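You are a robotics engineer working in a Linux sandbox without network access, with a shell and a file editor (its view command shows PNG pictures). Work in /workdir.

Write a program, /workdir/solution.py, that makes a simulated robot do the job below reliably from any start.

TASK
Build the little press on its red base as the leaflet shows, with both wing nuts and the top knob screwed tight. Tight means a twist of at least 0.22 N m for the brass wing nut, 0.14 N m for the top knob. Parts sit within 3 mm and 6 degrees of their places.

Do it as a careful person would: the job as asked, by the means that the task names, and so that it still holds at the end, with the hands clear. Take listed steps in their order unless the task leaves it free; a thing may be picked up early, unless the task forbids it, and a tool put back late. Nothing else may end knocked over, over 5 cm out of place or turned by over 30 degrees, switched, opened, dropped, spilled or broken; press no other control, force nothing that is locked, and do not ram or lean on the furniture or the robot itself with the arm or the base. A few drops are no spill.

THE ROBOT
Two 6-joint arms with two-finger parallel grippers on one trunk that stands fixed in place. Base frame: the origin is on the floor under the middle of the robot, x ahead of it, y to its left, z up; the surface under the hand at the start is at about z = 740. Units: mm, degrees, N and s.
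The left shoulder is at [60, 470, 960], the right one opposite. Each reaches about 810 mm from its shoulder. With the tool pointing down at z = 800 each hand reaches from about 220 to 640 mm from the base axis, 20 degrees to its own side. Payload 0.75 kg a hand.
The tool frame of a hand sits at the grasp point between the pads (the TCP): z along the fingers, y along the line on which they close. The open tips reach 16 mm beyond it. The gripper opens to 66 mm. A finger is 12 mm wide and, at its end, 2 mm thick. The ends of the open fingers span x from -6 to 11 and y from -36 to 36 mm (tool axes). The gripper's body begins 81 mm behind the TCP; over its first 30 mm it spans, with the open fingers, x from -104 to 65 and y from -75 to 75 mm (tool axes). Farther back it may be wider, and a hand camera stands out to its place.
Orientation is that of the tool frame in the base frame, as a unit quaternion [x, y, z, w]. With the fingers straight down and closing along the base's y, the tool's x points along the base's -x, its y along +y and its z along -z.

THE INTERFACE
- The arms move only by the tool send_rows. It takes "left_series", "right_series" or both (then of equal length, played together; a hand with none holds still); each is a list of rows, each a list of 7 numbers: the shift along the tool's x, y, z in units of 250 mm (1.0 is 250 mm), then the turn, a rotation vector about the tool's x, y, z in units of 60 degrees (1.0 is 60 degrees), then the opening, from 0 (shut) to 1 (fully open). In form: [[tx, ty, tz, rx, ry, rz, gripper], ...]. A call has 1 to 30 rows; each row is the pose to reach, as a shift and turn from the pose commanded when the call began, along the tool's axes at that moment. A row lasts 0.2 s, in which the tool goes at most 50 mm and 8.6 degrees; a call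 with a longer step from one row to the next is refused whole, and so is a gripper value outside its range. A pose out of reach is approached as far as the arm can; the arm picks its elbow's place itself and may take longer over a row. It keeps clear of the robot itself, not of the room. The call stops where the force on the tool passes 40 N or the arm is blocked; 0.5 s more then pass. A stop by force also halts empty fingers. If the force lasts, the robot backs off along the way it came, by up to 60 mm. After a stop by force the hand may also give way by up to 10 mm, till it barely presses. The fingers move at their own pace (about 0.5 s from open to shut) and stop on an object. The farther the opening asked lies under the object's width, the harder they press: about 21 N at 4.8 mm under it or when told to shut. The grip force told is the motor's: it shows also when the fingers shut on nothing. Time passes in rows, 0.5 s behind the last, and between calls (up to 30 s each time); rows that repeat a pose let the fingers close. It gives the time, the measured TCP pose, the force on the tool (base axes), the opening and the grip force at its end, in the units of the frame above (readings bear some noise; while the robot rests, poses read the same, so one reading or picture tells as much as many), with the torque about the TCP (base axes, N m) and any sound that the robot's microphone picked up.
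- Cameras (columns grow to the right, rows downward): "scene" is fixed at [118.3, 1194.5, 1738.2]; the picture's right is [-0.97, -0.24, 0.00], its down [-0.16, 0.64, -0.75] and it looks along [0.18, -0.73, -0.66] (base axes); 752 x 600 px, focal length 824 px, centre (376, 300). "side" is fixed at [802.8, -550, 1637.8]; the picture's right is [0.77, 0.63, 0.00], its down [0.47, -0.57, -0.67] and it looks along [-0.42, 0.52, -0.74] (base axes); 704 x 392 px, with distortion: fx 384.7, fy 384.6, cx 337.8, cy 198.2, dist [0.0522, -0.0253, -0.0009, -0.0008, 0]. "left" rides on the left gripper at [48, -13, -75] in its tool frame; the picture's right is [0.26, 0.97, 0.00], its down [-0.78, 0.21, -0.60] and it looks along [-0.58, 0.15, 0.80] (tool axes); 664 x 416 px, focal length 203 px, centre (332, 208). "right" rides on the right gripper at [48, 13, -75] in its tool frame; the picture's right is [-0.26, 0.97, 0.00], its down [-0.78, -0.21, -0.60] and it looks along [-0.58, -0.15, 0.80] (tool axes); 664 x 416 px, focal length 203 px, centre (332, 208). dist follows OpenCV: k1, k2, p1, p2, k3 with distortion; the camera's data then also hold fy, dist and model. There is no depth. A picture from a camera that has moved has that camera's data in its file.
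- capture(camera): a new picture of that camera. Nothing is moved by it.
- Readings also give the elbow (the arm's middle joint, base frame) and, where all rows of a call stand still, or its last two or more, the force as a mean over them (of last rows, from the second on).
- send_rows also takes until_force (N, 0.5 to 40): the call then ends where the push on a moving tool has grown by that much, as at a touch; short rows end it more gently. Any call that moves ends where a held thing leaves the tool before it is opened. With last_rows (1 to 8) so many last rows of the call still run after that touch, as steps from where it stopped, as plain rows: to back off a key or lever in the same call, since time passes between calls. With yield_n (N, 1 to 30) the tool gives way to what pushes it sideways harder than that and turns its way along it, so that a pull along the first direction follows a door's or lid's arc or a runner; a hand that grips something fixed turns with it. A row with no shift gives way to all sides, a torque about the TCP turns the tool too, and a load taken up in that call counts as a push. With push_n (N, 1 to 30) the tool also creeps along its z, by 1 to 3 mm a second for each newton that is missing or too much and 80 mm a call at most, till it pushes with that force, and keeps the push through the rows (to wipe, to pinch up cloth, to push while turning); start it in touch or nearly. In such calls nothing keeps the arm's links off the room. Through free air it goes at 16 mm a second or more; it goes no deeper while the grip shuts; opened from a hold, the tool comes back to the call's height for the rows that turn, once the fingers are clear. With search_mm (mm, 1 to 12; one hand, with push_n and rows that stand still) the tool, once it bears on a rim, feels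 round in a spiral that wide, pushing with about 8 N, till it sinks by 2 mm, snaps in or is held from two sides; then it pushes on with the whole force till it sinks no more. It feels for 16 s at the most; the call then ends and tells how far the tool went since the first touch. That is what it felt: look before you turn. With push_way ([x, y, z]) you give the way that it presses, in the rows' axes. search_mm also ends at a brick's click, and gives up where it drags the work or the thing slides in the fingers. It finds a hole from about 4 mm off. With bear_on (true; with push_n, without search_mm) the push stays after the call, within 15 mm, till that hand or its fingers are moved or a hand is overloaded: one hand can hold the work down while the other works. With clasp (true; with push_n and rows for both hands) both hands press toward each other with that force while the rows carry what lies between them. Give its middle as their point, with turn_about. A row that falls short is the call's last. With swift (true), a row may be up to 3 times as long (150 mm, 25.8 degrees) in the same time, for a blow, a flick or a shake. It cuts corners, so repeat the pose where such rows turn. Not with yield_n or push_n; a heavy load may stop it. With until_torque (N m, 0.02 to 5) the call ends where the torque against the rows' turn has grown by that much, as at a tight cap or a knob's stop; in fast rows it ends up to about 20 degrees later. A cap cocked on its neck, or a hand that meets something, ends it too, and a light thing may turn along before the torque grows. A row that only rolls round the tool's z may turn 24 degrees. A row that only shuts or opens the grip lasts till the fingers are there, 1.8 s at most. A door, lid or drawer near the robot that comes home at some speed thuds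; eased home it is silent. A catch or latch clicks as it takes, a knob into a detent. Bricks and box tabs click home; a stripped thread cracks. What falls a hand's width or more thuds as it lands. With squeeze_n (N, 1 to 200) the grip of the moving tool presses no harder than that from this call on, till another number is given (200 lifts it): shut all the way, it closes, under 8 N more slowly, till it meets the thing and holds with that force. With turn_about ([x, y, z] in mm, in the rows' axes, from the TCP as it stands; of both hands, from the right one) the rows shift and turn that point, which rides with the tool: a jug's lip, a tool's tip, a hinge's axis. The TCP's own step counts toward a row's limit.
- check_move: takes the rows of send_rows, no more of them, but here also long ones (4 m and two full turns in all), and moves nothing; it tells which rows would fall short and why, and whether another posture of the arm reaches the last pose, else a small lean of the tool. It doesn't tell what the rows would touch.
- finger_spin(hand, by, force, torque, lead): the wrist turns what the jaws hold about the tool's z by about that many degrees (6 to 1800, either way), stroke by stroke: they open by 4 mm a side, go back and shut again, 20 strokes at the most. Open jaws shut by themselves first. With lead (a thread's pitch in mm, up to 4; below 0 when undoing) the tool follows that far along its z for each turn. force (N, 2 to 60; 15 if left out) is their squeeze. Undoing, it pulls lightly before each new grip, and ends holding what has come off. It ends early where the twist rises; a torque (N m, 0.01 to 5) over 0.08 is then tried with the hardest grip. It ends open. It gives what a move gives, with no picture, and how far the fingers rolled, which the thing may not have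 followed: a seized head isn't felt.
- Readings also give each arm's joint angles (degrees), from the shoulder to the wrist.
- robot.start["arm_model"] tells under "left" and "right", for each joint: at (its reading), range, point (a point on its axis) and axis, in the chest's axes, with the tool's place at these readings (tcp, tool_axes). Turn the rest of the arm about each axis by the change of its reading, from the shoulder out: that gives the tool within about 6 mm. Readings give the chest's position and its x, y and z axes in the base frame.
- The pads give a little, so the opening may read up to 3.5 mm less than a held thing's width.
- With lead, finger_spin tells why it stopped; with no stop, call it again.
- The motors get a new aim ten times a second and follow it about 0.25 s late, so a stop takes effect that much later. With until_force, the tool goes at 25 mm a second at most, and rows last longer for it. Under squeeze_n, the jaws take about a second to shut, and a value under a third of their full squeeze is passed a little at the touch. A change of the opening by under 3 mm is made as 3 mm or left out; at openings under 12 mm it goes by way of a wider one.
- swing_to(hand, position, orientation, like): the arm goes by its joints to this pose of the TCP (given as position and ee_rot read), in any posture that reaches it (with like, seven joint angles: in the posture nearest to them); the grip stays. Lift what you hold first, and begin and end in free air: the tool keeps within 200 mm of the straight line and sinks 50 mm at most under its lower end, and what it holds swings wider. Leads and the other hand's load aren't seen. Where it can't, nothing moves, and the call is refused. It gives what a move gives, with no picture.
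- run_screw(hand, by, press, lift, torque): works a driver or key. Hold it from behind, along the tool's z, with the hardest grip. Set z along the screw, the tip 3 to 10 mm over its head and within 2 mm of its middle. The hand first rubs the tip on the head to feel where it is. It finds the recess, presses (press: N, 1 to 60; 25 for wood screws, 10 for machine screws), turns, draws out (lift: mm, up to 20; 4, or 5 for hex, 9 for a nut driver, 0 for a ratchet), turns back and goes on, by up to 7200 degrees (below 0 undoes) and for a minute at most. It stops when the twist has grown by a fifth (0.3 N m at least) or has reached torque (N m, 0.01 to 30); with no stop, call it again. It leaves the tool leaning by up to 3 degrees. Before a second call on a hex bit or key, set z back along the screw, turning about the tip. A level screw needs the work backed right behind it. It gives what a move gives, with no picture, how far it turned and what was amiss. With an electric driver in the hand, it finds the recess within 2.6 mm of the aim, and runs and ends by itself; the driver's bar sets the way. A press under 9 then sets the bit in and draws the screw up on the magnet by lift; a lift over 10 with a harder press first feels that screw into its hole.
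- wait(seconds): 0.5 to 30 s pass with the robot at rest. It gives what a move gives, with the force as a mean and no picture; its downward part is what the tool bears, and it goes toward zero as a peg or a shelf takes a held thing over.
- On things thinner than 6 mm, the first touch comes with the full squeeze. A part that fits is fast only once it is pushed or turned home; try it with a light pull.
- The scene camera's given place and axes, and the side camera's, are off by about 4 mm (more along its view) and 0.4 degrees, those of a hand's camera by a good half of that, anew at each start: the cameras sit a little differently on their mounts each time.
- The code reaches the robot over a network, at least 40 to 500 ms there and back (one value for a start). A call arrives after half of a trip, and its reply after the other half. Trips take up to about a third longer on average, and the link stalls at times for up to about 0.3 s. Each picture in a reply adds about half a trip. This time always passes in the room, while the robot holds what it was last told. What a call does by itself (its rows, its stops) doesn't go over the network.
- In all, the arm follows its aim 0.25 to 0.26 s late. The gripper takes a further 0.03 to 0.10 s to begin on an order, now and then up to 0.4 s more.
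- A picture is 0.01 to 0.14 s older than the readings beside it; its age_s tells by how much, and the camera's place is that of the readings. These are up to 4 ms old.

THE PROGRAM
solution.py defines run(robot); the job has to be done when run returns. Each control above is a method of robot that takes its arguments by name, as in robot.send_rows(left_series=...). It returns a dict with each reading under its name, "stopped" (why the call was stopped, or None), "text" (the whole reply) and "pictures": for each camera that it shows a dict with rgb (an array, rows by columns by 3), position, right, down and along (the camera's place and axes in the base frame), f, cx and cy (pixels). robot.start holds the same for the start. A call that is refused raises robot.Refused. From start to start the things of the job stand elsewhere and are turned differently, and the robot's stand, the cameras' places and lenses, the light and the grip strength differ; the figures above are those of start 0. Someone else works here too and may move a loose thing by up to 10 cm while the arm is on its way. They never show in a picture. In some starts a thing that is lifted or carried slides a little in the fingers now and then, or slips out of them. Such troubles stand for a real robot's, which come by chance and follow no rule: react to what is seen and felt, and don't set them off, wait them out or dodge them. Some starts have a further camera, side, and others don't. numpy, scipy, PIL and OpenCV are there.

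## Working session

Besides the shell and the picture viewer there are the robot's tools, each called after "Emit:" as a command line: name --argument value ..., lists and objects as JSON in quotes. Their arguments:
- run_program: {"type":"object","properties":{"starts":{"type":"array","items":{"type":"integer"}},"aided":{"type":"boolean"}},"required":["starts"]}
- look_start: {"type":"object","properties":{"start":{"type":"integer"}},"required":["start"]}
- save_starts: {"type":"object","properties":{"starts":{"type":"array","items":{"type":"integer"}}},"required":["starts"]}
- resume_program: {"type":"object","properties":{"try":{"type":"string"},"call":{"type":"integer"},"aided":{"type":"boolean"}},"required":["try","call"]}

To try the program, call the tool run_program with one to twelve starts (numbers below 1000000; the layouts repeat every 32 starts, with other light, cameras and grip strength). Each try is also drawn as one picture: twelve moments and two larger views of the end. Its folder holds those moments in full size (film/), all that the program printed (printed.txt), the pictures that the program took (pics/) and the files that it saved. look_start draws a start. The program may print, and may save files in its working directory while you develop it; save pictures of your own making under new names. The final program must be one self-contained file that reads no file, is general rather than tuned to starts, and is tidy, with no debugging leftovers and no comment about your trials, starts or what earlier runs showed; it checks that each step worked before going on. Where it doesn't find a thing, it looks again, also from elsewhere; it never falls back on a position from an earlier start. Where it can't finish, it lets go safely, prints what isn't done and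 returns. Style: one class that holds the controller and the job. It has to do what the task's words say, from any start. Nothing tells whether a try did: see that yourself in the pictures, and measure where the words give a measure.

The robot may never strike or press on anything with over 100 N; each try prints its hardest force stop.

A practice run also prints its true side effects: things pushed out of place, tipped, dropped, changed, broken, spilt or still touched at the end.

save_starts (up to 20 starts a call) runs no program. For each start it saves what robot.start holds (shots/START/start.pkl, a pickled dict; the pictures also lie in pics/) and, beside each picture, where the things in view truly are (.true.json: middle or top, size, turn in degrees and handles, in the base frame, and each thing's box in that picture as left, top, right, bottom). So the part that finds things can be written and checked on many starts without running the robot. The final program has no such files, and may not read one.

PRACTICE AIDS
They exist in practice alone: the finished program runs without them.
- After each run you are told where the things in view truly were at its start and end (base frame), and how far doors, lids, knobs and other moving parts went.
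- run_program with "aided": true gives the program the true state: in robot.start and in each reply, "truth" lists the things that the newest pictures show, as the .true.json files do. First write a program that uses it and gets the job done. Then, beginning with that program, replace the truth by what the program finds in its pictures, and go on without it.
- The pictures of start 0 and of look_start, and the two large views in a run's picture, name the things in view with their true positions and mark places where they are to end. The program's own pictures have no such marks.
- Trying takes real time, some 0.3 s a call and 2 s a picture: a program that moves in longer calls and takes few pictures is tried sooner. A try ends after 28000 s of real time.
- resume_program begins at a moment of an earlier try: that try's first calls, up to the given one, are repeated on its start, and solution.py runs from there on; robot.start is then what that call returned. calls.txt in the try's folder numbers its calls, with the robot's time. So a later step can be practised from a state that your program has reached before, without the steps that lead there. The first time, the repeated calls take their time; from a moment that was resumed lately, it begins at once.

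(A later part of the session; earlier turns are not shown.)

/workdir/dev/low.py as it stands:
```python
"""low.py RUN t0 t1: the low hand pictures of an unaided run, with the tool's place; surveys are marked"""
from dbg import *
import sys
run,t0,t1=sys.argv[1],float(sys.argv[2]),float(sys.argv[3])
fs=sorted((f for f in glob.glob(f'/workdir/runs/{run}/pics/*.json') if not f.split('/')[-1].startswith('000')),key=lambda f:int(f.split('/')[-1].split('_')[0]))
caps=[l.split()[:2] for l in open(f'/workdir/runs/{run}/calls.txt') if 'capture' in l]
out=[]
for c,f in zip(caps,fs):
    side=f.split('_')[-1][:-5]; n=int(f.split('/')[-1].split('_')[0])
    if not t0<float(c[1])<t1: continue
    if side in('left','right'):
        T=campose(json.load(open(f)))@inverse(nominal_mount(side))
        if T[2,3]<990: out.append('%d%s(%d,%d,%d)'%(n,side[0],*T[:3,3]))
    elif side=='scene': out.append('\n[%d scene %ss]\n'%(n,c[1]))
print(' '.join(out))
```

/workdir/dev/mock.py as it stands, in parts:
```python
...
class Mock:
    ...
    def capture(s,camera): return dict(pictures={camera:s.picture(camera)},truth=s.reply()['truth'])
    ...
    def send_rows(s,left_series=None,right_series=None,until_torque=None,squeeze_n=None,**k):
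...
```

```bash
cd /workdir; cat dev/src/40_room.py; cat dev/t17.py; sed -n 1,200p dev/src/10_head.py | grep -n -E "^def |^[A-Z_]+ =" 
```

```text
# ------------------------------------------------------------------ room to move

MAP_CORNER, MAP_CELL, MAP_SIZE = np.array([100, -900]), 2, (450, 900)
MARGINS = np.array([0, 2, 4, 6, 8, 10, 12, 14, 16, 18, 22, 26, 32])
THICK = 10
ROBOT_STAND = [box(0, 175, -680, 680, 0, 835), rod(95, 0, 1000, x=60, y=470), rod(95, 0, 1000, x=60, y=-470)]


def height_map(bodies):
    """For each of the margins, the height above which a point keeps that far from all bodies."""
    heights = np.full(MAP_SIZE, TABLE_Z - 7, np.float32)
    pieces = ROBOT_STAND + [apply(pose, piece) for shape, pose in bodies for piece in shape.pieces]
    for corners in sorted(pieces, key=lambda corners: corners[:, 2].max()):
        cells = ((corners[:, :2] - MAP_CORNER) / MAP_CELL)[:, ::-1]
        cv2.fillConvexPoly(heights, cv2.convexHull((cells * 16).round().astype(np.int32)),
                           float(corners[:, 2].max()), shift=4)
    heights, layers = heights.round().astype(np.int16), []
    for step in range(MARGINS[-1] // MAP_CELL + 1):
        if step * MAP_CELL in MARGINS:
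            layers.append(heights.ravel() + step * MAP_CELL)
        element = cv2.MORPH_RECT if step % 5 in (1, 3) else cv2.MORPH_CROSS
        heights = cv2.dilate(heights, cv2.getStructuringElement(element, (3, 3)))
    return np.array(layers)


def clearance(layers, poses, points):
    """How far the points keep from the bodies, in each of the poses; -2 if they meet one."""
    rows = (shift(*MAP_CELL / 2 - MAP_CORNER) @ poses)[:, :3] / [[MAP_CELL], [MAP_CELL], [1]]
    places = rows.reshape(-1, 4).astype(np.float32) @ np.insert(points, 3, 1, 1).T.astype(np.float32)
    x, y, z = places.astype(np.int32).reshape(len(poses), 3, -1).transpose(1, 0, 2)
    cells = x * MAP_SIZE[1] + y
    near = z < layers[-1].take(cells, mode='clip')
    clear = np.full(cells.shape, len(MARGINS), np.int8)
    clear[near] = (z[near] >= layers.take(cells[near], 1, mode='clip')).sum(0, dtype=np.int8)
    return np.r_[-2, MARGINS][clear.min(1)]


def thinned(points, step):
    return points[np.unique((points / step).round(), axis=0, return_index=True)[1]]


def thick_points(*bounds):
    """Points whose balls of radius THICK cover the surface of a box."""
    bounds = np.reshape(bounds, (3, 2)) + (THICK, -THICK)
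    axes = [np.linspace(low, high, int(np.ceil((high - low) / (1.5 * THICK))) + 1) for low, high in bounds]
    points = np.stack(np.meshgrid(*axes), -1).reshape(-1, 3)
    return points[(points[:, :, None] == bounds).any((1, 2))]


ONE_FINGER = make_shape(finger_pieces(0)[:2], 5).points
ONE_FINGER = np.vstack([thinned(ONE_FINGER, 6), box(-1.25, 8.5, 0, 1.6, 16, 16)[::2]])
HAND_BODY = np.vstack([thick_points(-48, 23, -79, 79, -105, -72), thick_points(13, 69, -30, 30, -99, -64),
                       thick_points(-114, -38, -26, 26, -138, -88), thick_points(-40, 36, -36, 36, -235, -110)])
FOREARM_BODY = thick_points(22, 42, -42, 42, 50, 340)


def finger_points(gap):
    finger = ONE_FINGER + (0, gap / 2, 0)
    return np.vstack([finger, finger * (1, -1, 1)])


def arm_clearance(arm, joints, points, layers):
    """The clearance of forearm, hand and the points that ride with the tool, for each posture."""
    _, fore, tool = arm.stand @ np.array(link_poses(joints + arm.offsets))
    body = np.minimum(clearance(layers, tool, HAND_BODY), clearance(layers, fore, FOREARM_BODY))
    return np.minimum(clearance(layers, tool, points), body - THICK)


def tool_pose(arm, joints=None):
    return arm.stand @ forward((arm.joints if joints is None else joints) + arm.offsets)


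def joints_for(arm, tool):
    return backward(inverse(arm.stand) @ tool) - arm.offsets


def facing(arm, point):
    """The upright frame at a point whose x leads away from the arm's shoulder."""
    x, y, _ = point - arm.shoulder[:3, 3]
    return shift(*point) @ turn(Z, np.degrees(np.arctan2(y, x)))


def straight(arm, start, goal):
    """The postures along a straight line between two tool poses."""
    way, spin = goal[:3, 3] - start[:3, 3], to_twist(inverse(start) @ goal)[3:]
    count = int(max(np.linalg.norm(way) / 25, np.linalg.norm(spin) / 7)) + 1
    poses = [shift(*way * k) @ start @ from_twist(np.r_[0, 0, 0, spin * k]) for k in np.arange(1, count + 1) / count]
    path = joints_for(arm, np.array(poses))
    if room_in_joints(path).min() < -14:
        raise RuntimeError('out of reach')
    return path


def find_path(arm, goal, points, layers):
    """Postures that lead from where the arm is to the goal posture through free air, or None."""
    def near(joints):
        tool = tool_pose(arm, joints)
        inward = (arm.shoulder[:3, 3] - tool[:3, 3]) * (1, 1, 0)
        inward /= np.linalg.norm(inward)
        tools = [shift(*inward * back + (0, 0, up)) @ tool for up in (25, 60, 110, 170) for back in (0, 50, 130)]
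        drawn_in = [(joints[0], *posture, joints[5]) for posture in ((-20, 105, 0, 90), (-5, 85, 0, 65))]
        postures = np.vstack([joints_for(arm, np.array(tools)), drawn_in])
        return [joints, *postures[room_in_joints(postures) > -7]]

    def length(a, b):
        return np.linalg.norm((a - b) * (9, 9, 7, 4, 4, 1.5))

    @cache
    def cost(a, b):
        span = length(nodes[a], nodes[b])
        postures = np.linspace(nodes[a], nodes[b], int(span / 12) + 2)
        clear = arm_clearance(arm, postures[1:], points, layers)
        steps, tools = np.diff(tool_pose(arm, postures)[:, :3, 3], axis=0), tool_pose(arm, postures[1:])
        sideways = np.hypot(*steps[:, :2].T) / (np.linalg.norm(steps, axis=1) + 1e-6)
        aside = np.min([np.linalg.norm(tools[:, :2, 3] - end[:2, 3], axis=1) for end in ends], 0)
        low = np.maximum(TABLE_Z + 100 - apply(tools, points)[..., 2].min(1), 0) * (aside > 60)
        awkward = np.square(22 - clear) / 8 + 60 * sideways * ramp(clear, 14, 4) + low / 15 + 1e3 * (clear < 0)
        if arm.held:
            awkward += np.square(np.maximum(min(map(tilt_of, ends)) - tilt_of(tools), 0) / 12)
            awkward += np.maximum(tools[:, 2, 3] - TABLE_Z - 220, 0) / 60
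        return span + 60 * (span > 0) + span * awkward.mean()

    ends = tool_pose(arm), tool_pose(arm, goal)
    nodes = near(arm.joints)
    middle = len(nodes)
    nodes += near(goal)
    routes = [(0, a, b, middle) for a in range(middle) for b in range(middle, len(nodes))]
    best, least = None, np.inf
    for span, route in sorted((sum(length(nodes[a], nodes[b]) for a, b in pairwise(route)), route) for route in routes):
        if span >= least:
            break
        total = 0
        for a, b in pairwise(route):
            total += cost(a, b) if total < least else 0
        if total < least:
            best, least = route, total
    return [nodes[b] for a, b in pairwise(best) if a != b] if least < 4e4 else None


import os
os.environ['OMP_NUM_THREADS']='1'; os.environ['OPENBLAS_NUM_THREADS']='1'
from dbg import *
import sys
cv2.setNumThreads(1)
B=pickle.load(open('/workdir/dev/bases.pkl','rb')); L=pickle.load(open('/workdir/dev/leaflets.pkl','rb'))
def world(i):
    d=PressBuilder.__new__(PressBuilder)
    def arm(side,s):
        sh=shift(60,470*s,960); m=np.array([s,1,1,s,1,s]); return SimpleNamespace(side=side,shoulder=sh,stand=sh,offsets=np.zeros(6),held=None,gap=66.,opening=1.,mirror=m,joints=PARKED*m)
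    d.arms=[arm('left',1),arm('right',-1)]; d.base=shift(*B[i][:2,3],TABLE_Z); d.leaflet=L[i] if i!=14 else d.base@shift(260)
    d.parts=[SimpleNamespace(kind=KINDS[NAMES[t['name']]],pose=true_pose(t),seat=None,done=False) for t in truth(i) if NAMES.get(t['name']) in KINDS]
    for p in d.parts: p.pose=spot_of(p.kind,p.pose)@nearest_rest(p.kind,p.pose)
    d.shunned={name:np.zeros((2,len(k.grasps))) for name,k in KINDS.items()}; d.fine=[]
    return d
def play(d,stop=None):
    out=[]
    for _ in range(30):
        if not d.undone(): break
        kind=d.undone()[0]
        if kind.name==stop: break
        if not d.loose(kind): out.append(kind.name+' unseen'); d.parts+=[SimpleNamespace(kind=kind,pose=d.base@kind.seats[k],seat=k,done=True) for k in d.open_seats(kind)]; continue
        try: p=d.plan_ahead(kind) or d.plan_fitting(kind)
        except RuntimeError as e: out.append('%s FAIL %s'%(kind.name,[q.pose[:2,3].round() for q in d.loose(kind)])); break
        lean=lambda T:round(180-tilt_of(T@p.grasp)); n=p.part.kind.name
        out.append('%s%s%s %s %.1f(%d,%d)'%(n,'' if p.seat is not None else '~','*' if p.width>50 or (n in('beam','nut') and p.width<16) else '',p.arm.side[0],p.cost,lean(p.part.pose),lean(p.target)))
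        p.part.pose=p.rest
        if p.seat is not None:
            p.part.pose=shift(z=-kind.drop)@p.rest; p.part.seat=p.seat; p.part.done=True
            if kind.pitch:
                try: r=d.driver_pose(p.part,p.part.pose[:3,3]+(0,0,15),56 if n=='nut' else 40); out[-1]+='D%s%d'%(r[1].side[0],r[0])
                except RuntimeError: out[-1]+='DFAIL'
    return out
if __name__=='__main__':
    for i in map(int,sys.argv[1:]):
        d=world(i); t0=time.time(); out=play(d); print(i,d.base[:2,3],'%.0fs'%(time.time()-t0),'; '.join(out),flush=True)
20:TABLE_Z = 740.0
25:def shift(x=0.0, y=0.0, z=0.0):
32:def turn(axis, degrees):
42:def inverse(pose):
46:def apply(pose, points):
51:def from_twist(twist):
58:def to_twist(pose):
63:def from_axes(position, axes):
69:def carry_over(pose):
76:def spread(*sigmas):
80:def yaw_of(pose):
84:def tilt_of(pose):
88:def wrap(degrees, period=360):
92:def ramp(value, low, high):
98:DOWN = turn(Y, 180)
99:UPPER_ARM = shift(60, 0, 300)
100:FOREARM = shift(z=300)
101:HAND = shift(z=200)
102:FULL_GAP = 66.0
103:FINGERTIP = np.array([3.6, 0.0, 16.0])
104:CAMERA = np.array([48.0, 0.0, -75.0])
105:JOINT_LOW = np.array([-120, -95, 31, -120, 14, -170])
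106:JOINT_HIGH = np.array([120, 64.5, 165, 120, 121, 170])
107:JOINT_ENDS = np.array([[-173, -102, 4, -173, -103, -173.5], [173, 71, 176, 173, 124.5, 173.5]])
108:MOST_STRAIN = 13.3
111:def link_poses(joints):
119:def forward(joints):
123:def backward(tool):
140:def room_in_joints(joints):
146:def joint_play(joints):
162:def strain(joints, load):
169:def in_turns(path):
185:def paced(start, aim, stride, slow):
```

```bash
cd /workdir; ls runs/037_start176/pics | grep png | tr '\n' ' ' | grep -o "7[01][0-9]_[a-z]*" | tr '\n' ' '; python3 - <<'E'
import glob,cv2,numpy as np
sel=[('176',705),('176',707),('176',741),('176',749),('177',554),('177',566),('177',577),('177',581),('179',599),('179',610),('179',613),('179',645)]
ims=[]
for s,n in sel:
    f=glob.glob(f'/workdir/runs/037_start{s}/pics/%03d_*.png'%n)[0]; im=cv2.resize(cv2.imread(f)[60:280,210:454],(375,338),interpolation=cv2.INTER_CUBIC); im=(255*(im/255.)**.75).astype(np.uint8)
    cv2.putText(im,s+' '+f.split('/')[-1][:-4],(4,16),0,.55,(0,0,255),2); ims.append(im)
cv2.imwrite('/workdir/view/a.png',np.vstack([np.hstack(ims[i:i+4]) for i in range(0,12,4)]))
E
grep -n "def nut\|'nut'" -A14 dev/src/20_shapes.py | head -60; cat dev/dbg.py | head -70
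```

```text
702_right 705_right 707_right 718_left 112:def nut_pieces():
113-    wing = [(6.3, 1.75), (17.1, 6.5), (20.5, 12.1), (20.5, 18.6), (17, 22.4), (13.1, 22.1), (9, 15)]
114-    return [(rod(8.8, 0, 11), BRASS)] + [
115-        (np.array([[side * x, y, z] for x, z in wing for y in (-1.8, 1.8)]), BRASS) for side in (-1, 1)]
116-
117-
118-def leaflet_pieces():
119-    slant = turn(Z, -90) @ turn(X, 60)
120-    return [(apply(slant, box(-210, 210, low, high, -1, 0)), PAPER) for low, high in pairwise(np.linspace(0, 297, 13))]
121-
122-
123-def finger_pieces(gap):
124-    root = [(18.7, y, -34.9) for y in (7.1, 24.6)]
125-    wedge = ([(x, y, 16.2) for x in (-1.25, 8.5) for y in (0, 1.6)] + root
126-             + [(-26.1, y, -52.6) for y in (7, 23)] + [(x, y, -57.5) for x in (-22.7, 20.5) for y in (7.2, 24)])
--
140:    'nut': make_shape(nut_pieces(), 1.0),
141-    'wheel': make_shape(wheel_pieces()),
142-    'knob': make_shape([(rod(13.4, 10.8, 22.2, 24), BLACK), (rod(7, 0, 10.8, 16), BRASS)], 1.0),
143-}
144-STAVE_TOP = SimpleNamespace(**vars(SHAPES['stave']) | {
145-    name: getattr(SHAPES['stave'], name)[SHAPES['stave'].points[:, 2] > STAVE_HEIGHT - 8]
146-    for name in ('points', 'along', 'faces', 'piece', 'sharp')})
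147-# The studs are so thin that they could pass between the points of a finger, so they get a wider berth.
148-SHAPES['base'].pieces += [rod(7, 123, 161, y=side * POST_Y) for side in (-1, 1)]
149-
150-
import pickle, glob, time, json
import press
from press import *
from common import load, truth, sheet, gam, plot
np.set_printoptions(suppress=True,linewidth=200,precision=2)
def logs(*names): return [r for n in names for r in pickle.load(open(f'/workdir/runs/{n}/log.pkl','rb'))]
def campose(p): return from_axes(p['position'],[p[a] for a in('right','down','along')])
def nominal_mount(h):
    s=1 if h=='left' else -1
    return from_axes([47.6,-12.5*s,-75],np.array([[.2563*s,-.7756,-.5769],[.9666,.2056*s,.153*s],[0,-.5968,.8024]]).T)
def overlay(view,items,others=(),scale=3,crop=None,pad=12,g=.7,text=None):
    B=inverse(view.pose); items=[(s,B@T) for s,T in items]; others=[(s,B@T) for s,T in others]
    pts=[expected_edges(view,sh,T,[o for o in items if o[1] is not T]+others,most=4000).pixels for sh,T in items]; u=np.vstack(pts) if pts else np.zeros((0,2))
    if crop is None: crop=np.r_[np.maximum(u.min(0)-pad,0),np.minimum(u.max(0)+pad,view.size)].astype(int) if len(u) else (0,0,*view.size)
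    crop=np.array(crop)
    im=gam(view.rgb[crop[1]:crop[3],crop[0]:crop[2]],g)
    if scale>20: scale=scale/max(im.shape[:2])
    im=cv2.resize(im,None,fx=scale,fy=scale,interpolation=cv2.INTER_CUBIC)
    for k,p in enumerate(pts):
        for q in (p-crop[:2]+.5)*scale-.5: cv2.circle(im,(int(q[0]*4),int(q[1]*4)),4,[(0,255,0),(0,255,255),(0,90,255),(255,0,255)][k%4],-1,cv2.LINE_AA,2)
    if text: cv2.putText(im,text,(4,14),0,.5,(255,255,255),3); cv2.putText(im,text,(4,14),0,.5,(0,0,200),1)
    return im
NAMES={'drain plate':'plate','stave panel':'stave','press hoop':'hoop','press beam':'beam','hand wheel':'wheel','brass wing nut':'nut','top knob':'knob','leaflet':'leaflet'}
def true_pose(t):
    c=np.array(t['centre'],float); R=turn(Z,t['yaw']); k=NAMES[t['name']]
    if k=='nut':
        R=R@turn(X,t['tilt']); return shift(*c)@R@shift(z=-11.5)
    return shift(*c)@R@shift(z=-t['size'][2]/2 if t['tilt'] or t['foot_top_z'][0]!=740 else 740-c[2])
def load_view(run,n):
    d=pickle.load(open(f'/workdir/runs/{run}/views/%04d.pkl'%n,'rb')); v=SimpleNamespace(**d); v.rgb=cv2.imdecode(d['rgb'],1); v.hidden=cv2.imdecode(d['hidden'],0); v.n=n
    add_tones(v); return v
def view_numbers(run): return sorted(int(f[-8:-4]) for f in glob.glob(f'/workdir/runs/{run}/views/*.pkl'))
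def pic_view(run,n,base_xy,gap=40,others=()):
    """A hand picture of an unaided run, its camera set right by the base, which is put at base_xy."""
    f=glob.glob(f'/workdir/runs/{run}/pics/%03d_*.png'%n)[0]; p=json.load(open(f[:-4]+'.json')); p['rgb']=cv2.imread(f)[...,::-1].copy()
    v=make_view(p,given_pose(p)); side=f.split('_')[-1][:-4]; base=shift(*base_xy,TABLE_Z)
    if side in('left','right'): hide_fingers(v,nominal_mount(side),gap)
    fit=fit_base_freely(v,base,30)
    fit=fit_shape(v,SHAPES['base'],fit.pose,spread(3,3,3,1,1,1),[(s,fit.pose@T) for s,T in others],(3,2,2))
    v.pose=base@inverse(fit.pose)@v.pose; v.basefit=fit; v.n=n
    return v,base
```

View /workdir/view/a.png

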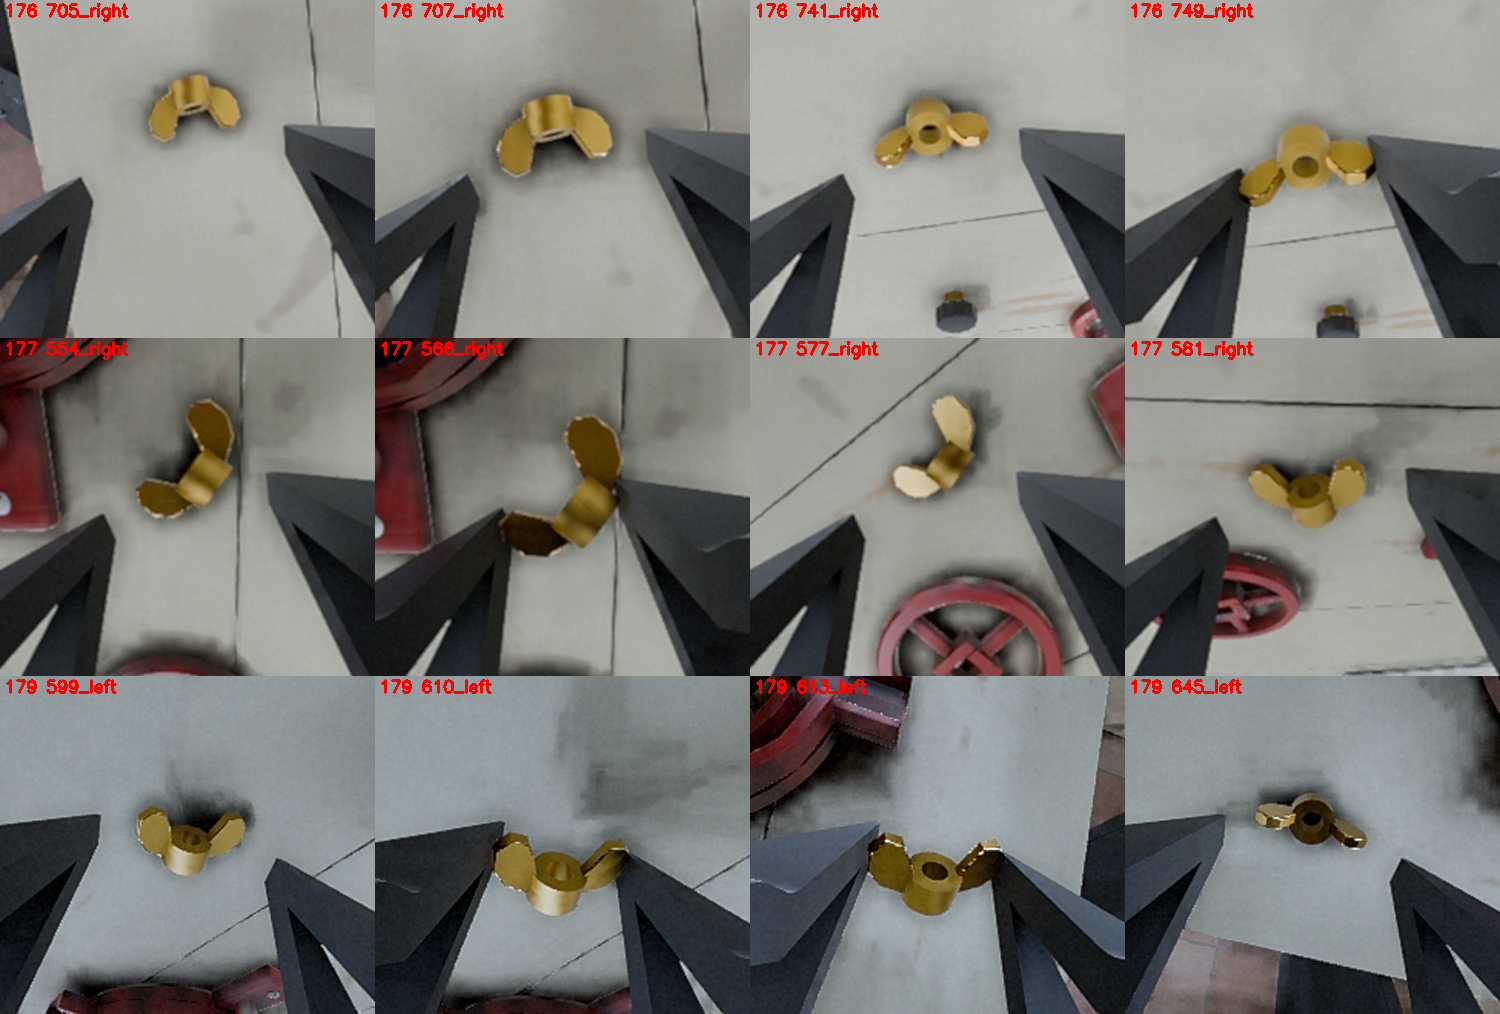

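```bash
cd /workdir; cat > solution.py <<'E'
def run(robot):
    def say(tag, r): print(tag, r['time_s'], r['left_position'], r['left_finger_gap'], r['left_grasp_force'], r['left_contact_force'], r['stopped'])
    say('start', robot.start)
    robot.capture(camera='left')
    say('shut', robot.send_rows(left_series=[[0]*6+[0.0]]*3))
    robot.capture(camera='left')
    say('open', robot.send_rows(left_series=[[0]*6+[0.76]]))
    robot.capture(camera='left')
E
```

```text
(no output)
```

Emit:
resume_program --try "037_start172" --call 90

```text
start 172: the program ran to its end; ended at 230 s after 5 calls; force stops 0; side effects: none; picture: runs/038_start172/film.png
truly, at the start (base frame, mm): drain plate middle [467.0, 395.0, 753.0], turned -115.0 degrees; stave panel middle [322.0, 551.0, 780.0], turned -107.0 degrees; stave panel middle [363.0, 371.0, 780.0], turned 86.0 degrees; stave panel middle [328.0, 162.0, 780.0], turned 50.0 degrees; stave panel middle [532.0, 43.0, 780.0], turned 99.0 degrees; stave panel middle [530.0, 250.0, 780.0], turned -130.0 degrees; press hoop middle [387.0, -198.0, 748.0], turned -84.0 degrees; press beam middle [646.0, -242.0, 797.0], turned -144.0 degrees; hand wheel middle [376.0, -415.0, 746.0], turned 113.0 degrees; brass wing nut middle [387.0, -312.0, 749.0], turned -38.0 degrees; brass wing nut middle [616.0, 37.0, 749.0], turned 27.0 degrees; top knob middle [364.0, -8.0, 751.0], turned -47.0 degrees
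truly, at the end (base frame, mm): drain plate middle [467.0, 395.0, 753.0], turned -115.0 degrees; stave panel middle [322.0, 551.0, 780.0], turned -107.0 degrees; stave panel middle [363.0, 371.0, 780.0], turned 86.0 degrees; stave panel middle [328.0, 162.0, 780.0], turned 50.0 degrees; stave panel middle [622.0, 369.0, 780.0], turned 91.0 degrees; stave panel middle [530.0, 250.0, 780.0], turned -130.0 degrees; press hoop middle [387.0, -198.0, 748.0], turned -84.0 degrees; press beam middle [646.0, -242.0, 797.0], turned -144.0 degrees; hand wheel middle [376.0, -415.0, 746.0], turned 113.0 degrees; brass wing nut middle [387.0, -312.0, 749.0], turned -38.0 degrees; brass wing nut middle [646.0, 20.0, 749.0], turned -100.0 degrees; top knob middle [364.0, -8.0, 751.0], turned -47.0 degrees; leaflet middle [781.0, 216.0, 873.0], turned -94.0 degrees
start 226.9 [604.9, 32.8, 756.6] 50.1 0.1 [-13.7, 12.2, 1.5] None
shut 228.8 [605.8, 32.8, 757.9] 0.0 24.1 [-8.5, 8.0, 1.6] None
open 230.2 [606.3, 32.9, 759.4] 50.1 0.1 [5.2, -4.0, 0.6] None
```

```bash
cd /workdir; cat > solution.py <<'E'
def run(robot):
    def say(tag, r): print(tag, r['time_s'], r['left_position'], r['left_finger_gap'], r['left_grasp_force'], r['left_contact_force'], r['stopped'])
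    say('start', robot.start)
    robot.capture(camera='left')
    for k in range(2):
        say('gentle', robot.send_rows(left_series=[[0]*6+[0.0]]*3, squeeze_n=3))
        robot.capture(camera='left')
    for f in (7, 12, 200):
        say('hard %d' % f, robot.send_rows(left_series=[[0]*6+[0.0]]*3, squeeze_n=f))
        robot.capture(camera='left')
E
```

```text
(no output)
```

Emit:
resume_program --try "037_start172" --call 90

```text
start 172: the program ran to its end; ended at 235 s after 11 calls; force stops 0; side effects: press nut1 is still touched; picture: runs/039_start172/film.png
truly, at the start (base frame, mm): drain plate middle [467.0, 395.0, 753.0], turned -115.0 degrees; stave panel middle [322.0, 551.0, 780.0], turned -107.0 degrees; stave panel middle [363.0, 371.0, 780.0], turned 86.0 degrees; stave panel middle [328.0, 162.0, 780.0], turned 50.0 degrees; stave panel middle [532.0, 43.0, 780.0], turned 99.0 degrees; stave panel middle [530.0, 250.0, 780.0], turned -130.0 degrees; press hoop middle [387.0, -198.0, 748.0], turned -84.0 degrees; press beam middle [646.0, -242.0, 797.0], turned -144.0 degrees; hand wheel middle [376.0, -415.0, 746.0], turned 113.0 degrees; brass wing nut middle [387.0, -312.0, 749.0], turned -38.0 degrees; brass wing nut middle [616.0, 37.0, 749.0], turned 27.0 degrees; top knob middle [364.0, -8.0, 751.0], turned -47.0 degrees
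truly, at the end (base frame, mm): drain plate middle [467.0, 395.0, 753.0], turned -115.0 degrees; stave panel middle [322.0, 551.0, 780.0], turned -107.0 degrees; stave panel middle [363.0, 371.0, 780.0], turned 86.0 degrees; stave panel middle [328.0, 162.0, 780.0], turned 50.0 degrees; stave panel middle [622.0, 369.0, 780.0], turned 91.0 degrees; stave panel middle [530.0, 250.0, 780.0], turned -130.0 degrees; press hoop middle [387.0, -198.0, 748.0], turned -84.0 degrees; press beam middle [646.0, -242.0, 797.0], turned -144.0 degrees; hand wheel middle [376.0, -415.0, 746.0], turned 113.0 degrees; brass wing nut middle [387.0, -312.0, 749.0], turned -38.0 degrees; brass wing nut middle [621.0, 38.0, 749.0], turned 24.0 degrees; top knob middle [364.0, -8.0, 751.0], turned -47.0 degrees; leaflet middle [781.0, 216.0, 873.0], turned -94.0 degrees
start 226.9 [604.9, 32.8, 756.6] 50.1 0.1 [-13.7, 12.2, 1.5] None
gentle 229.4 [606.2, 31.9, 758.9] 33.6 3.7 [10.5, -10.4, 0.2] None
gentle 230.8 [606.2, 31.9, 758.8] 33.6 4.1 [6.4, -6.1, 0.5] None
hard 7 232.1 [606.3, 31.9, 758.8] 33.6 5.6 [-2.6, 1.2, 1.1] None
hard 12 233.5 [607.4, 33.1, 759.4] 33.3 11.5 [-0.1, 0.6, 0.3] None
hard 200 234.8 [607.1, 33.4, 759.0] 32.8 28.7 [9.9, -8.5, 0.2] None
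```

```bash
cd /workdir; cp dev/v4_press.py solution.py; ls runs/038_start172/pics runs/039_start172/pics | grep png | tr '\n' ' '; python3 - <<'E'
import glob,cv2,numpy as np
fs=[f for r in ('038','039') for f in sorted(glob.glob(f'/workdir/runs/{r}_start172/pics/*left.png'))[-(3 if r=='038' else 6):]]
ims=[]
for f in fs:
    im=cv2.resize(cv2.imread(f)[60:280,210:454],(375,338),interpolation=cv2.INTER_CUBIC)
    cv2.putText(im,f.split('/')[-3][:3]+' '+f.split('/')[-1][:-4],(4,16),0,.55,(0,0,255),2); ims.append(im)
while len(ims)%4: ims.append(ims[0]*0)
cv2.imwrite('/workdir/view/a.png',np.vstack([np.hstack(ims[i:i+4]) for i in range(0,len(ims),4)]))
E
```

```text
115_left.png 117_left.png 119_left.png 116_left.png 118_left.png 120_left.png 122_left.png 124_left.png 126_left.png 
```

View /workdir/view/a.png

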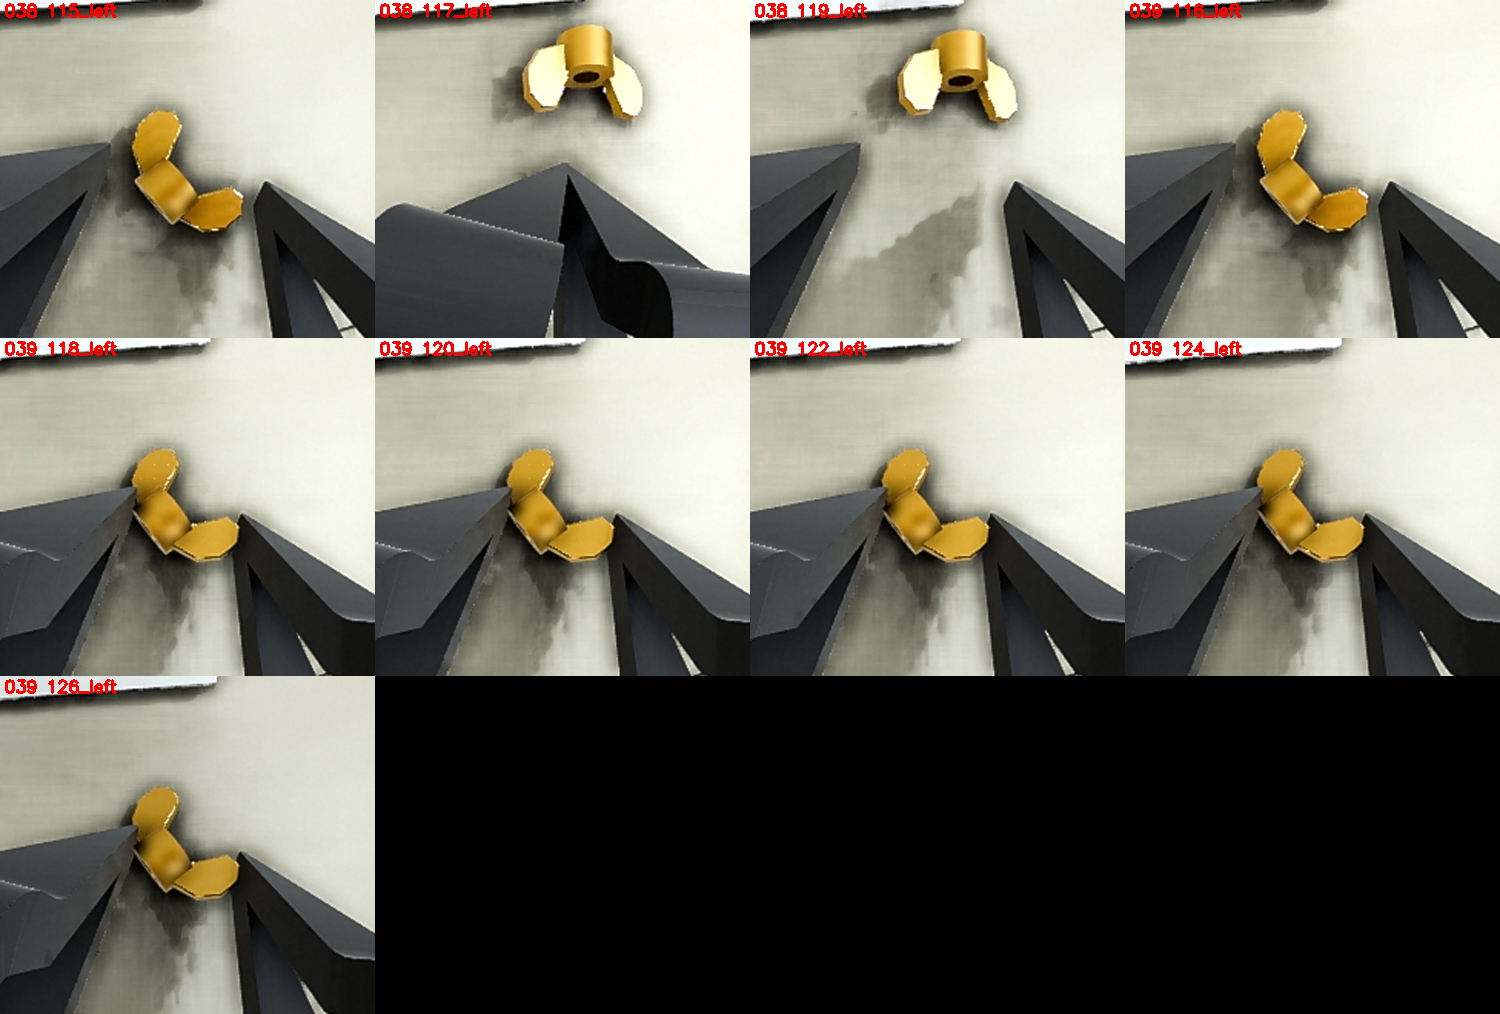

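```bash
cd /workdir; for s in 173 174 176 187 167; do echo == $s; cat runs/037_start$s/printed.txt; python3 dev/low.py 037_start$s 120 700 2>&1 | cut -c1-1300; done
```

```text
== 173
stave: it slipped out of the fingers
stave: the grip missed
nut: the arm was stopped on its way
The press is built.

[63 scene 121.5s]
 67l(399,208,829) 69l(402,205,794) 76l(406,204,786) 79l(413,-3,811) 81l(413,0,796) 100l(407,4,829) 102l(541,132,876) 105l(542,124,842) 113l(546,115,834) 116l(467,0,928) 121l(459,2,849) 136l(463,17,874) 138l(510,285,871) 140l(521,272,840) 149l(530,263,836) 156l(450,12,916) 162l(486,355,985) 172r(487,-355,983) 
[177 scene 310.2s]
 181l(349,141,866) 183l(352,126,841) 191l(352,114,834) 194l(406,-55,930) 198l(408,-50,851) 216l(382,-50,871) 220r(442,-24,948) 223l(374,352,875) 225l(384,363,844) 232l(390,372,840) 235l(403,53,930) 238l(404,48,853) 251l(382,46,875) 255r(439,3,918) 258l(298,282,880) 260l(303,278,845) 266l(309,273,839) 268l(369,33,933) 272l(372,30,852) 284l(368,23,879) 288r(420,10,921) 291l(462,152,814) 293l(500,107,862) 297r(470,52,847) 300l(470,152,844) 302l(468,153,842) 304l(469,101,858) 308l(452,167,796) 310l(464,144,772) 323r(420,12,919) 331l(486,355,984) 340r(486,-355,983) 
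[345 scene 620.1s]
 348l(531,116,818) 350l(531,113,782) 361l(533,108,773) 364l(341,270,783) 373l(334,274,802) 375l(402,225,806) 377l(385,240,774) 391l(377,246,777) 395l(520,231,850)
== 174
stave: it slipped out of the fingers
stave: it is not where it was
stave: it is not where it was
The press is built.
59r(487,-357,982) 
[64 scene 132.4s]
 68l(654,306,813) 70l(668,290,783) 76l(680,278,780) 81l(500,0,810) 84l(498,1,794) 99l(476,5,822) 103l(438,481,875) 105l(423,473,892) 107l(434,478,872) 110l(455,485,826) 116l(437,479,833) 120l(545,-1,925) 123l(540,0,847) 141l(505,-7,857) 144l(368,408,870) 146l(370,396,839) 153l(366,382,838) 157l(503,52,930) 160l(505,51,855) 174l(480,44,880) 176l(394,203,856) 178l(419,203,833) 185l(440,197,836) 188l(499,-56,928) 192l(499,-49,851) 210l(464,-47,865) 214r(518,-8,914) 217l(482,263,880) 220l(497,254,858) 222l(443,269,858) 225l(461,294,859) 229l(403,271,829) 231l(507,268,887) 233l(477,265,878) 235l(482,268,844) 241l(485,274,835) 248r(517,-7,913) 256l(487,359,984) 265r(489,-356,981) 
[270 scene 481.5s]
 274l(609,143,876) 276l(616,140,863) 278l(571,127,872) 281l(605,181,875) 283l(606,182,875) 286l(583,158,877) 288l(605,145,877) 290l(620,136,846) 298l(630,130,842) 300l(609,316,847) 309l(603,297,863) 312l(602,334,875) 314l(618,322,845) 320l(627,315,838) 322l(474,45,930) 325l(479,40,852) 340l(460,26,879) 342l(512,22,913) 344l(512,267,818) 348l(511,22,915) 355l(485,354,983) 364r(487,-357,983) 
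[368 scene 668.4s]
 371l(515,267,816) 373l(539,230,829) 375l(484,258,858)
== 176
plate: the grip missed
plate: it is not where it was
nut: the grip missed
The press is built.
60r(485,-353,985) 
[65 scene 134.2s]
 69r(615,-34,818) 71r(616,-36,788) 96l(485,355,981) 107r(485,-355,986) 
[111 scene 236.2s]
 114r(396,-143,822) 117r(392,-145,785) 123r(392,-143,778) 125r(595,-329,789) 136r(592,-330,807) 140r(567,-91,796) 142r(580,-67,775) 154r(589,-51,770) 158r(408,-349,774) 166r(426,-324,783) 175l(488,355,981) 185r(482,-357,982) 
[189 scene 354.4s]
 193l(623,187,827) 195l(622,190,790) 202l(622,191,783) 205l(501,58,807) 207l(504,62,793) 225l(492,59,825) 229l(369,174,891) 231l(370,145,862) 233l(368,175,890) 235l(375,196,842) 243l(371,176,846) 246l(559,71,913) 249l(552,74,835) 264l(519,66,849) 266l(437,521,880) 268l(455,518,847) 275l(465,511,844) 279l(505,7,922) 283l(506,11,848) 300l(484,13,868) 302l(531,43,914) 304l(665,365,877) 306l(677,354,850) 314l(691,346,844) 316l(509,115,926) 320l(506,113,852) 334l(483,110,873) 336l(642,493,881) 338l(646,497,843) 346l(651,501,838) 349l(463,89,931) 352l(468,88,854) 366l(466,79,887) 369l(506,76,912) 371l(357,392,880) 373l(361,396,845) 379l(365,403,838) 382l(463,21,936) 385l(473,26,860) 408l(463,34,890) 411r(615,-306,816) 413r(634,-308,784) 420r(644,-311,776) 424r(453,70,879) 426r(454,70,867) 437r(445,45,890)
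== 187
beam: it slipped out of the fingers
The press is built.
59r(488,-355,983) 
[64 scene 131.9s]
 68r(535,-20,811) 70r(550,-7,783) 77r(559,3,776) 79r(409,-46,815) 82r(410,-48,800) 97r(382,-45,821) 100r(289,22,877) 102r(287,24,840) 108r(283,28,833) 111r(429,-104,929) 114r(427,-101,861) 128r(433,-96,889) 133l(371,182,873) 135l(388,181,843) 143l(399,183,837) 146l(407,8,928) 149l(405,3,854) 166l(382,0,873) 169l(522,126,876) 171l(533,119,845) 179l(538,113,836) 182l(365,-79,927) 185l(370,-76,855) 199l(362,-65,880) 201l(376,304,872) 203l(390,294,843) 213l(396,285,838) 216l(464,-43,928) 220l(461,-47,854) 234l(461,-22,875) 238r(423,-60,943) 241l(303,215,881) 243l(299,221,846) 249l(297,227,838) 252l(375,-4,931) 255l(378,-7,853) 269l(375,-11,880) 273r(411,-53,941) 276r(265,-239,820) 278r(264,-239,786) 284r(262,-241,777) 287r(370,-12,882) 289r(369,-14,868) 307r(370,-13,897) 309r(571,-328,902) 311r(570,-315,833) 317r(570,-312,822) 320r(412,-49,936) 322r(412,-49,921) 348r(412,-50,911) 351r(414,-44,943) 354r(415,-44,942) 369l(485,356,982) 378r(488,-355,984) 
[383 scene 617.5s]
 391l(472,419,971) 400r(474,-418,970) 
[405 scene 687.3s]

== 167
The press is built.
60r(485,-357,982) 
[65 scene 140.0s]
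 69r(595,-21,823) 71r(587,-41,777) 77r(592,-24,770) 86r(576,-453,789) 96r(562,-476,800) 100l(592,110,821) 102l(606,98,795) 111l(611,97,780) 113l(607,307,796) 123l(588,306,810) 125l(604,311,831) 127l(611,309,796) 134l(611,308,786) 138l(459,-3,813) 140l(457,0,797) 158l(455,3,827) 161l(558,208,874) 163l(574,205,844) 171l(587,208,837) 173l(512,3,929) 177l(505,1,849) 196l(508,22,872) 199l(489,409,864) 201l(478,389,836) 209l(469,378,837) 212l(451,-56,930) 215l(447,-52,856) 229l(420,-51,873) 231l(484,-7,916) 234l(362,206,875) 236l(375,213,842) 241l(386,220,840) 243l(454,54,931) 246l(453,48,854) 263l(431,42,878) 265l(339,18,879) 267l(328,12,842) 274l(322,7,838) 276l(414,-32,934) 279l(416,-30,852) 294l(409,-19,876) 296l(470,150,871) 298l(475,130,842) 306l(480,122,837) 309l(426,40,937) 312l(429,39,857) 331l(410,25,878) 335r(450,-18,915) 337r(299,-173,819) 339r(299,-174,786) 346r(300,-173,776) 349r(404,-15,880) 351r(403,-16,868) 369r(406,-15,896) 371r(551,-345,892) 373r(586,-334,835) 380r(594,-333,820) 383r(463,-5,938) 385r(461,-5,922) 412r(459,-44,963) 416l(333,148,804) 418l(324,128,774) 428l(317,115,770) 430l(445,196,793) 437l(430,203,809) 439l(436,202,825) 442l(434,202,790) 448l(433,205,782) 450l(462,86,947) 452l(462,86,927) 465l(461,85,967) 467l(459,88,942)
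```

```bash
cd /workdir; python3 - <<'E'
import glob,cv2,numpy as np
sel=[('173',140),('173',149),('173',156),('173',310),('174',217),('174',229),('174',235),('174',241),('176',71),('176',154),('176',158),('176',166)]
ims=[]
for s,n in sel:
    f=glob.glob(f'/workdir/runs/037_start{s}/pics/%03d_*.png'%n)[0]; im=cv2.resize(cv2.imread(f)[30:330,166:498],(375,338),interpolation=cv2.INTER_CUBIC); im=(255*(im/255.)**.75).astype(np.uint8)
    cv2.putText(im,s+' '+f.split('/')[-1][:-4],(4,16),0,.55,(0,0,255),2); ims.append(im)
cv2.imwrite('/workdir/view/a.png',np.vstack([np.hstack(ims[i:i+4]) for i in range(0,12,4)]))
E
awk '$2>255 && $2<290' runs/037_start173/calls.txt | tr '\n' ';'; echo; awk '$2>415 && $2<460' runs/037_start174/calls.txt | tr '\n' ';'
```

```text
122 255.8 s send_rows;123 256.9 s send_rows;124 257.0 s capture;125 261.0 s send_rows;126 262.1 s send_rows;127 263.2 s send_rows;128 267.1 s send_rows;129 271.8 s send_rows;130 271.9 s capture;131 274.9 s send_rows;132 275.1 s capture;133 280.2 s send_rows;134 280.4 s capture;135 283.1 s send_rows;136 283.3 s capture;137 285.8 s send_rows;138 286.0 s capture;
199 415.9 s send_rows;200 416.0 s capture;201 418.0 s send_rows;202 418.1 s capture;203 419.0 s send_rows;204 419.8 s send_rows;205 420.6 s send_rows;206 422.0 s send_rows;207 422.9 s send_rows;208 423.0 s capture;209 425.4 s send_rows;210 426.4 s send_rows;211 427.4 s send_rows;212 433.0 s send_rows;213 438.1 s send_rows;214 438.1 s capture;215 443.9 s send_rows;216 446.9 s send_rows;217 447.0 s capture;218 452.1 s send_rows;219 452.2 s capture;220 455.1 s send_rows;221 455.2 s capture;222 457.7 s send_rows;223 457.8 s capture;
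```

View /workdir/view/a.png

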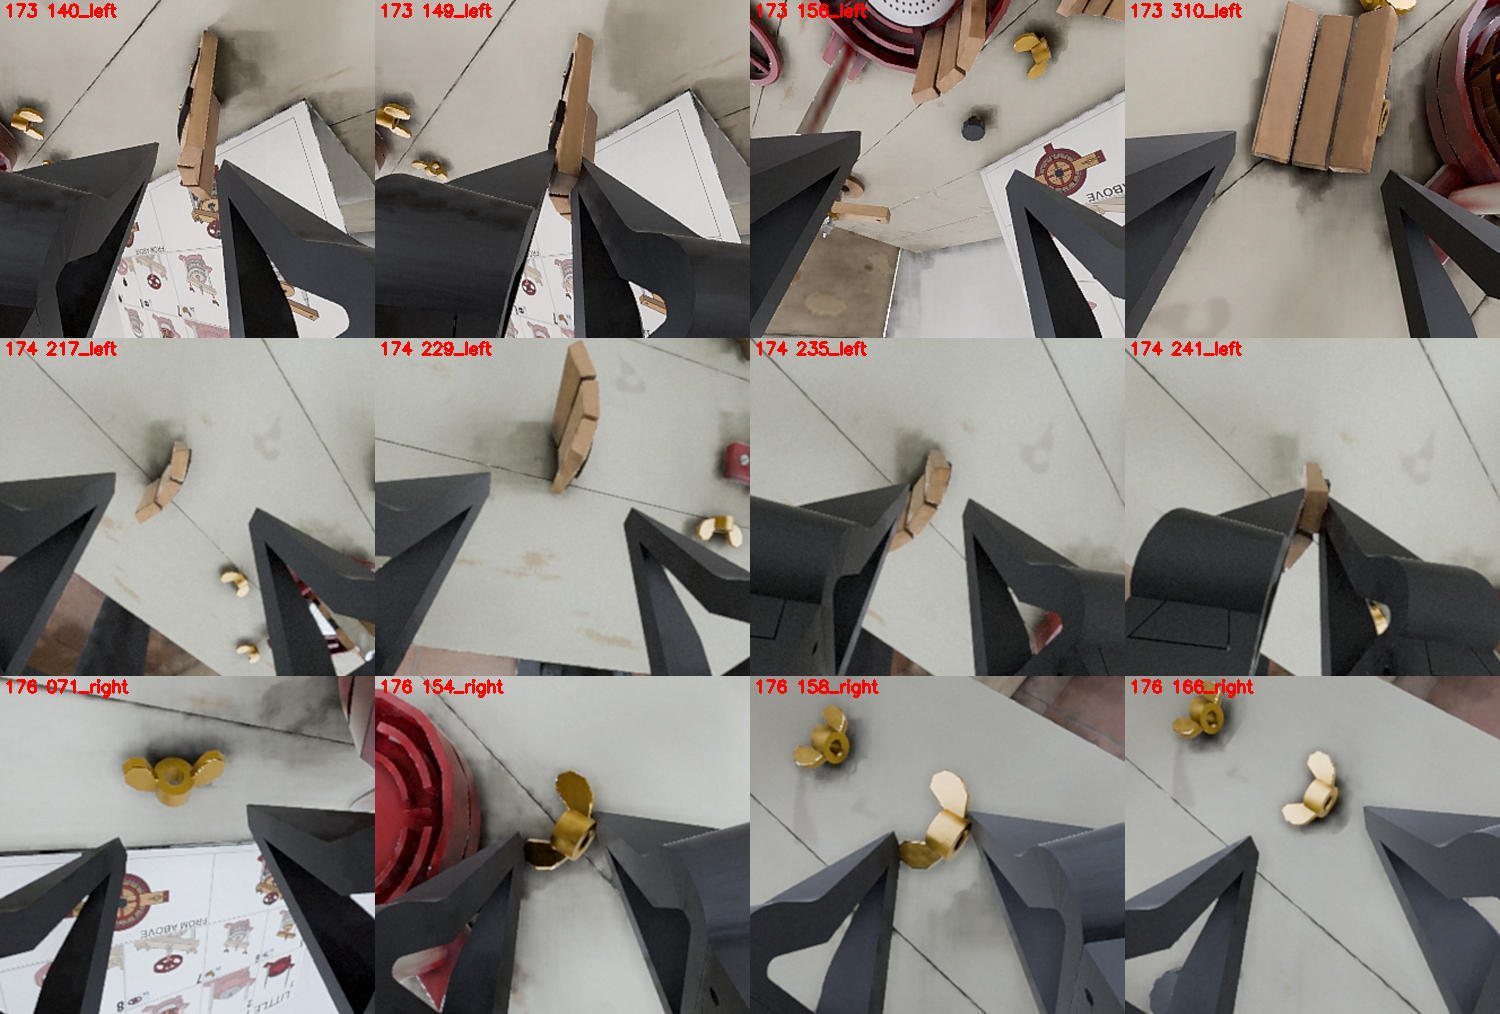

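```bash
cd /workdir; awk '$2>140 && $2<200' runs/037_start176/calls.txt | tr '\n' ';'; cat > solution.py <<'E'
def run(robot):
    def say(tag, r): print(tag, r['time_s'], r['right_position'], r['right_finger_gap'], r['right_grasp_force'], r['right_contact_force'], r['stopped'])
    say('start', robot.start)
    robot.capture(camera='right')
    say('gentle', robot.send_rows(right_series=[[0]*6+[0.0]]*3, squeeze_n=3))
    robot.capture(camera='right')
    say('hard', robot.send_rows(right_series=[[0]*6+[0.0]]*3, squeeze_n=200))
    robot.capture(camera='right')
    say('back', robot.send_rows(right_series=[[0,0,-.05,0,0,0,0.0],[0,0,-.1,0,0,0,0.0]]))
    robot.capture(camera='right')
E
```

```text
50 170.3 s send_rows;51 170.5 s capture;52 172.5 s send_rows;53 172.7 s capture;54 173.6 s send_rows;55 174.7 s send_rows;56 175.5 s send_rows;57 176.6 s send_rows;58 177.4 s send_rows;59 178.3 s send_rows;60 179.1 s send_rows;61 179.9 s send_rows;62 180.8 s send_rows;63 181.6 s send_rows;64 182.5 s send_rows;65 184.1 s send_rows;66 185.2 s send_rows;67 186.4 s send_rows;68 191.4 s send_rows;69 197.6 s send_rows;
```

Emit:
resume_program --try "037_start176" --call 64

```text
start 176: the program ran to its end; ended at 188 s after 7 calls; force stops 1, the hardest at 40 N; side effects: press nut1 is still touched; picture: runs/040_start176/film.png
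truly, at the start (base frame, mm): drain plate middle [629.0, 181.0, 753.0], turned -86.0 degrees; stave panel middle [479.0, 501.0, 780.0], turned -98.0 degrees; stave panel middle [366.0, 400.0, 780.0], turned -34.0 degrees; stave panel middle [346.0, 161.0, 780.0], turned -103.0 degrees; stave panel middle [652.0, 496.0, 780.0], turned 121.0 degrees; stave panel middle [701.0, 322.0, 780.0], turned 29.0 degrees; press hoop middle [436.0, -187.0, 748.0], turned 87.0 degrees; press beam middle [774.0, -270.0, 797.0], turned -7.0 degrees; hand wheel middle [584.0, -208.0, 746.0], turned 63.0 degrees; brass wing nut middle [396.0, -460.0, 749.0], turned 3.0 degrees; brass wing nut middle [620.0, -32.0, 749.0], turned -75.0 degrees; top knob middle [530.0, -342.0, 751.0], turned 32.0 degrees; scrap tray middle [520.0, 1000.0, 754.0], turned -90.0 degrees
truly, at the end (base frame, mm): drain plate middle [629.0, 181.0, 753.0], turned -86.0 degrees; stave panel middle [479.0, 501.0, 780.0], turned -98.0 degrees; stave panel middle [366.0, 400.0, 780.0], turned -34.0 degrees; stave panel middle [346.0, 161.0, 780.0], turned -103.0 degrees; stave panel middle [652.0, 496.0, 780.0], turned 121.0 degrees; stave panel middle [701.0, 322.0, 780.0], turned 29.0 degrees; press hoop middle [436.0, -187.0, 748.0], turned 87.0 degrees; press beam middle [774.0, -270.0, 797.0], turned -7.0 degrees; hand wheel middle [584.0, -208.0, 746.0], turned 63.0 degrees; brass wing nut middle [396.0, -460.0, 749.0], turned 3.0 degrees; brass wing nut middle [608.0, -35.0, 750.0], turned -176.0 degrees; top knob middle [530.0, -342.0, 751.0], turned 32.0 degrees; leaflet middle [838.0, 51.0, 873.0], turned -94.0 degrees
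start 182.5 [615.8, -35.2, 761.6] 56.1 0.0 [4.4, 3.4, -3.6] None
gentle 185.2 [615.8, -35.1, 761.7] 39.9 4.0 [3.2, 3.8, -1.0] None
hard 186.8 [615.7, -35.2, 761.6] 14.9 32.7 [0.8, 0.5, 0.7] stopped in row 3 (right hand): the held thing left the tool; the commanded pose is now the measured one
back 188.1 [615.0, -39.8, 761.7] 14.9 32.9 [-9.0, -7.9, 0.1] stopped in row 2 (right hand): the force on the tool passed its limit at 40 N (the readings are from after the stop); the commanded pose is now the measured one
```

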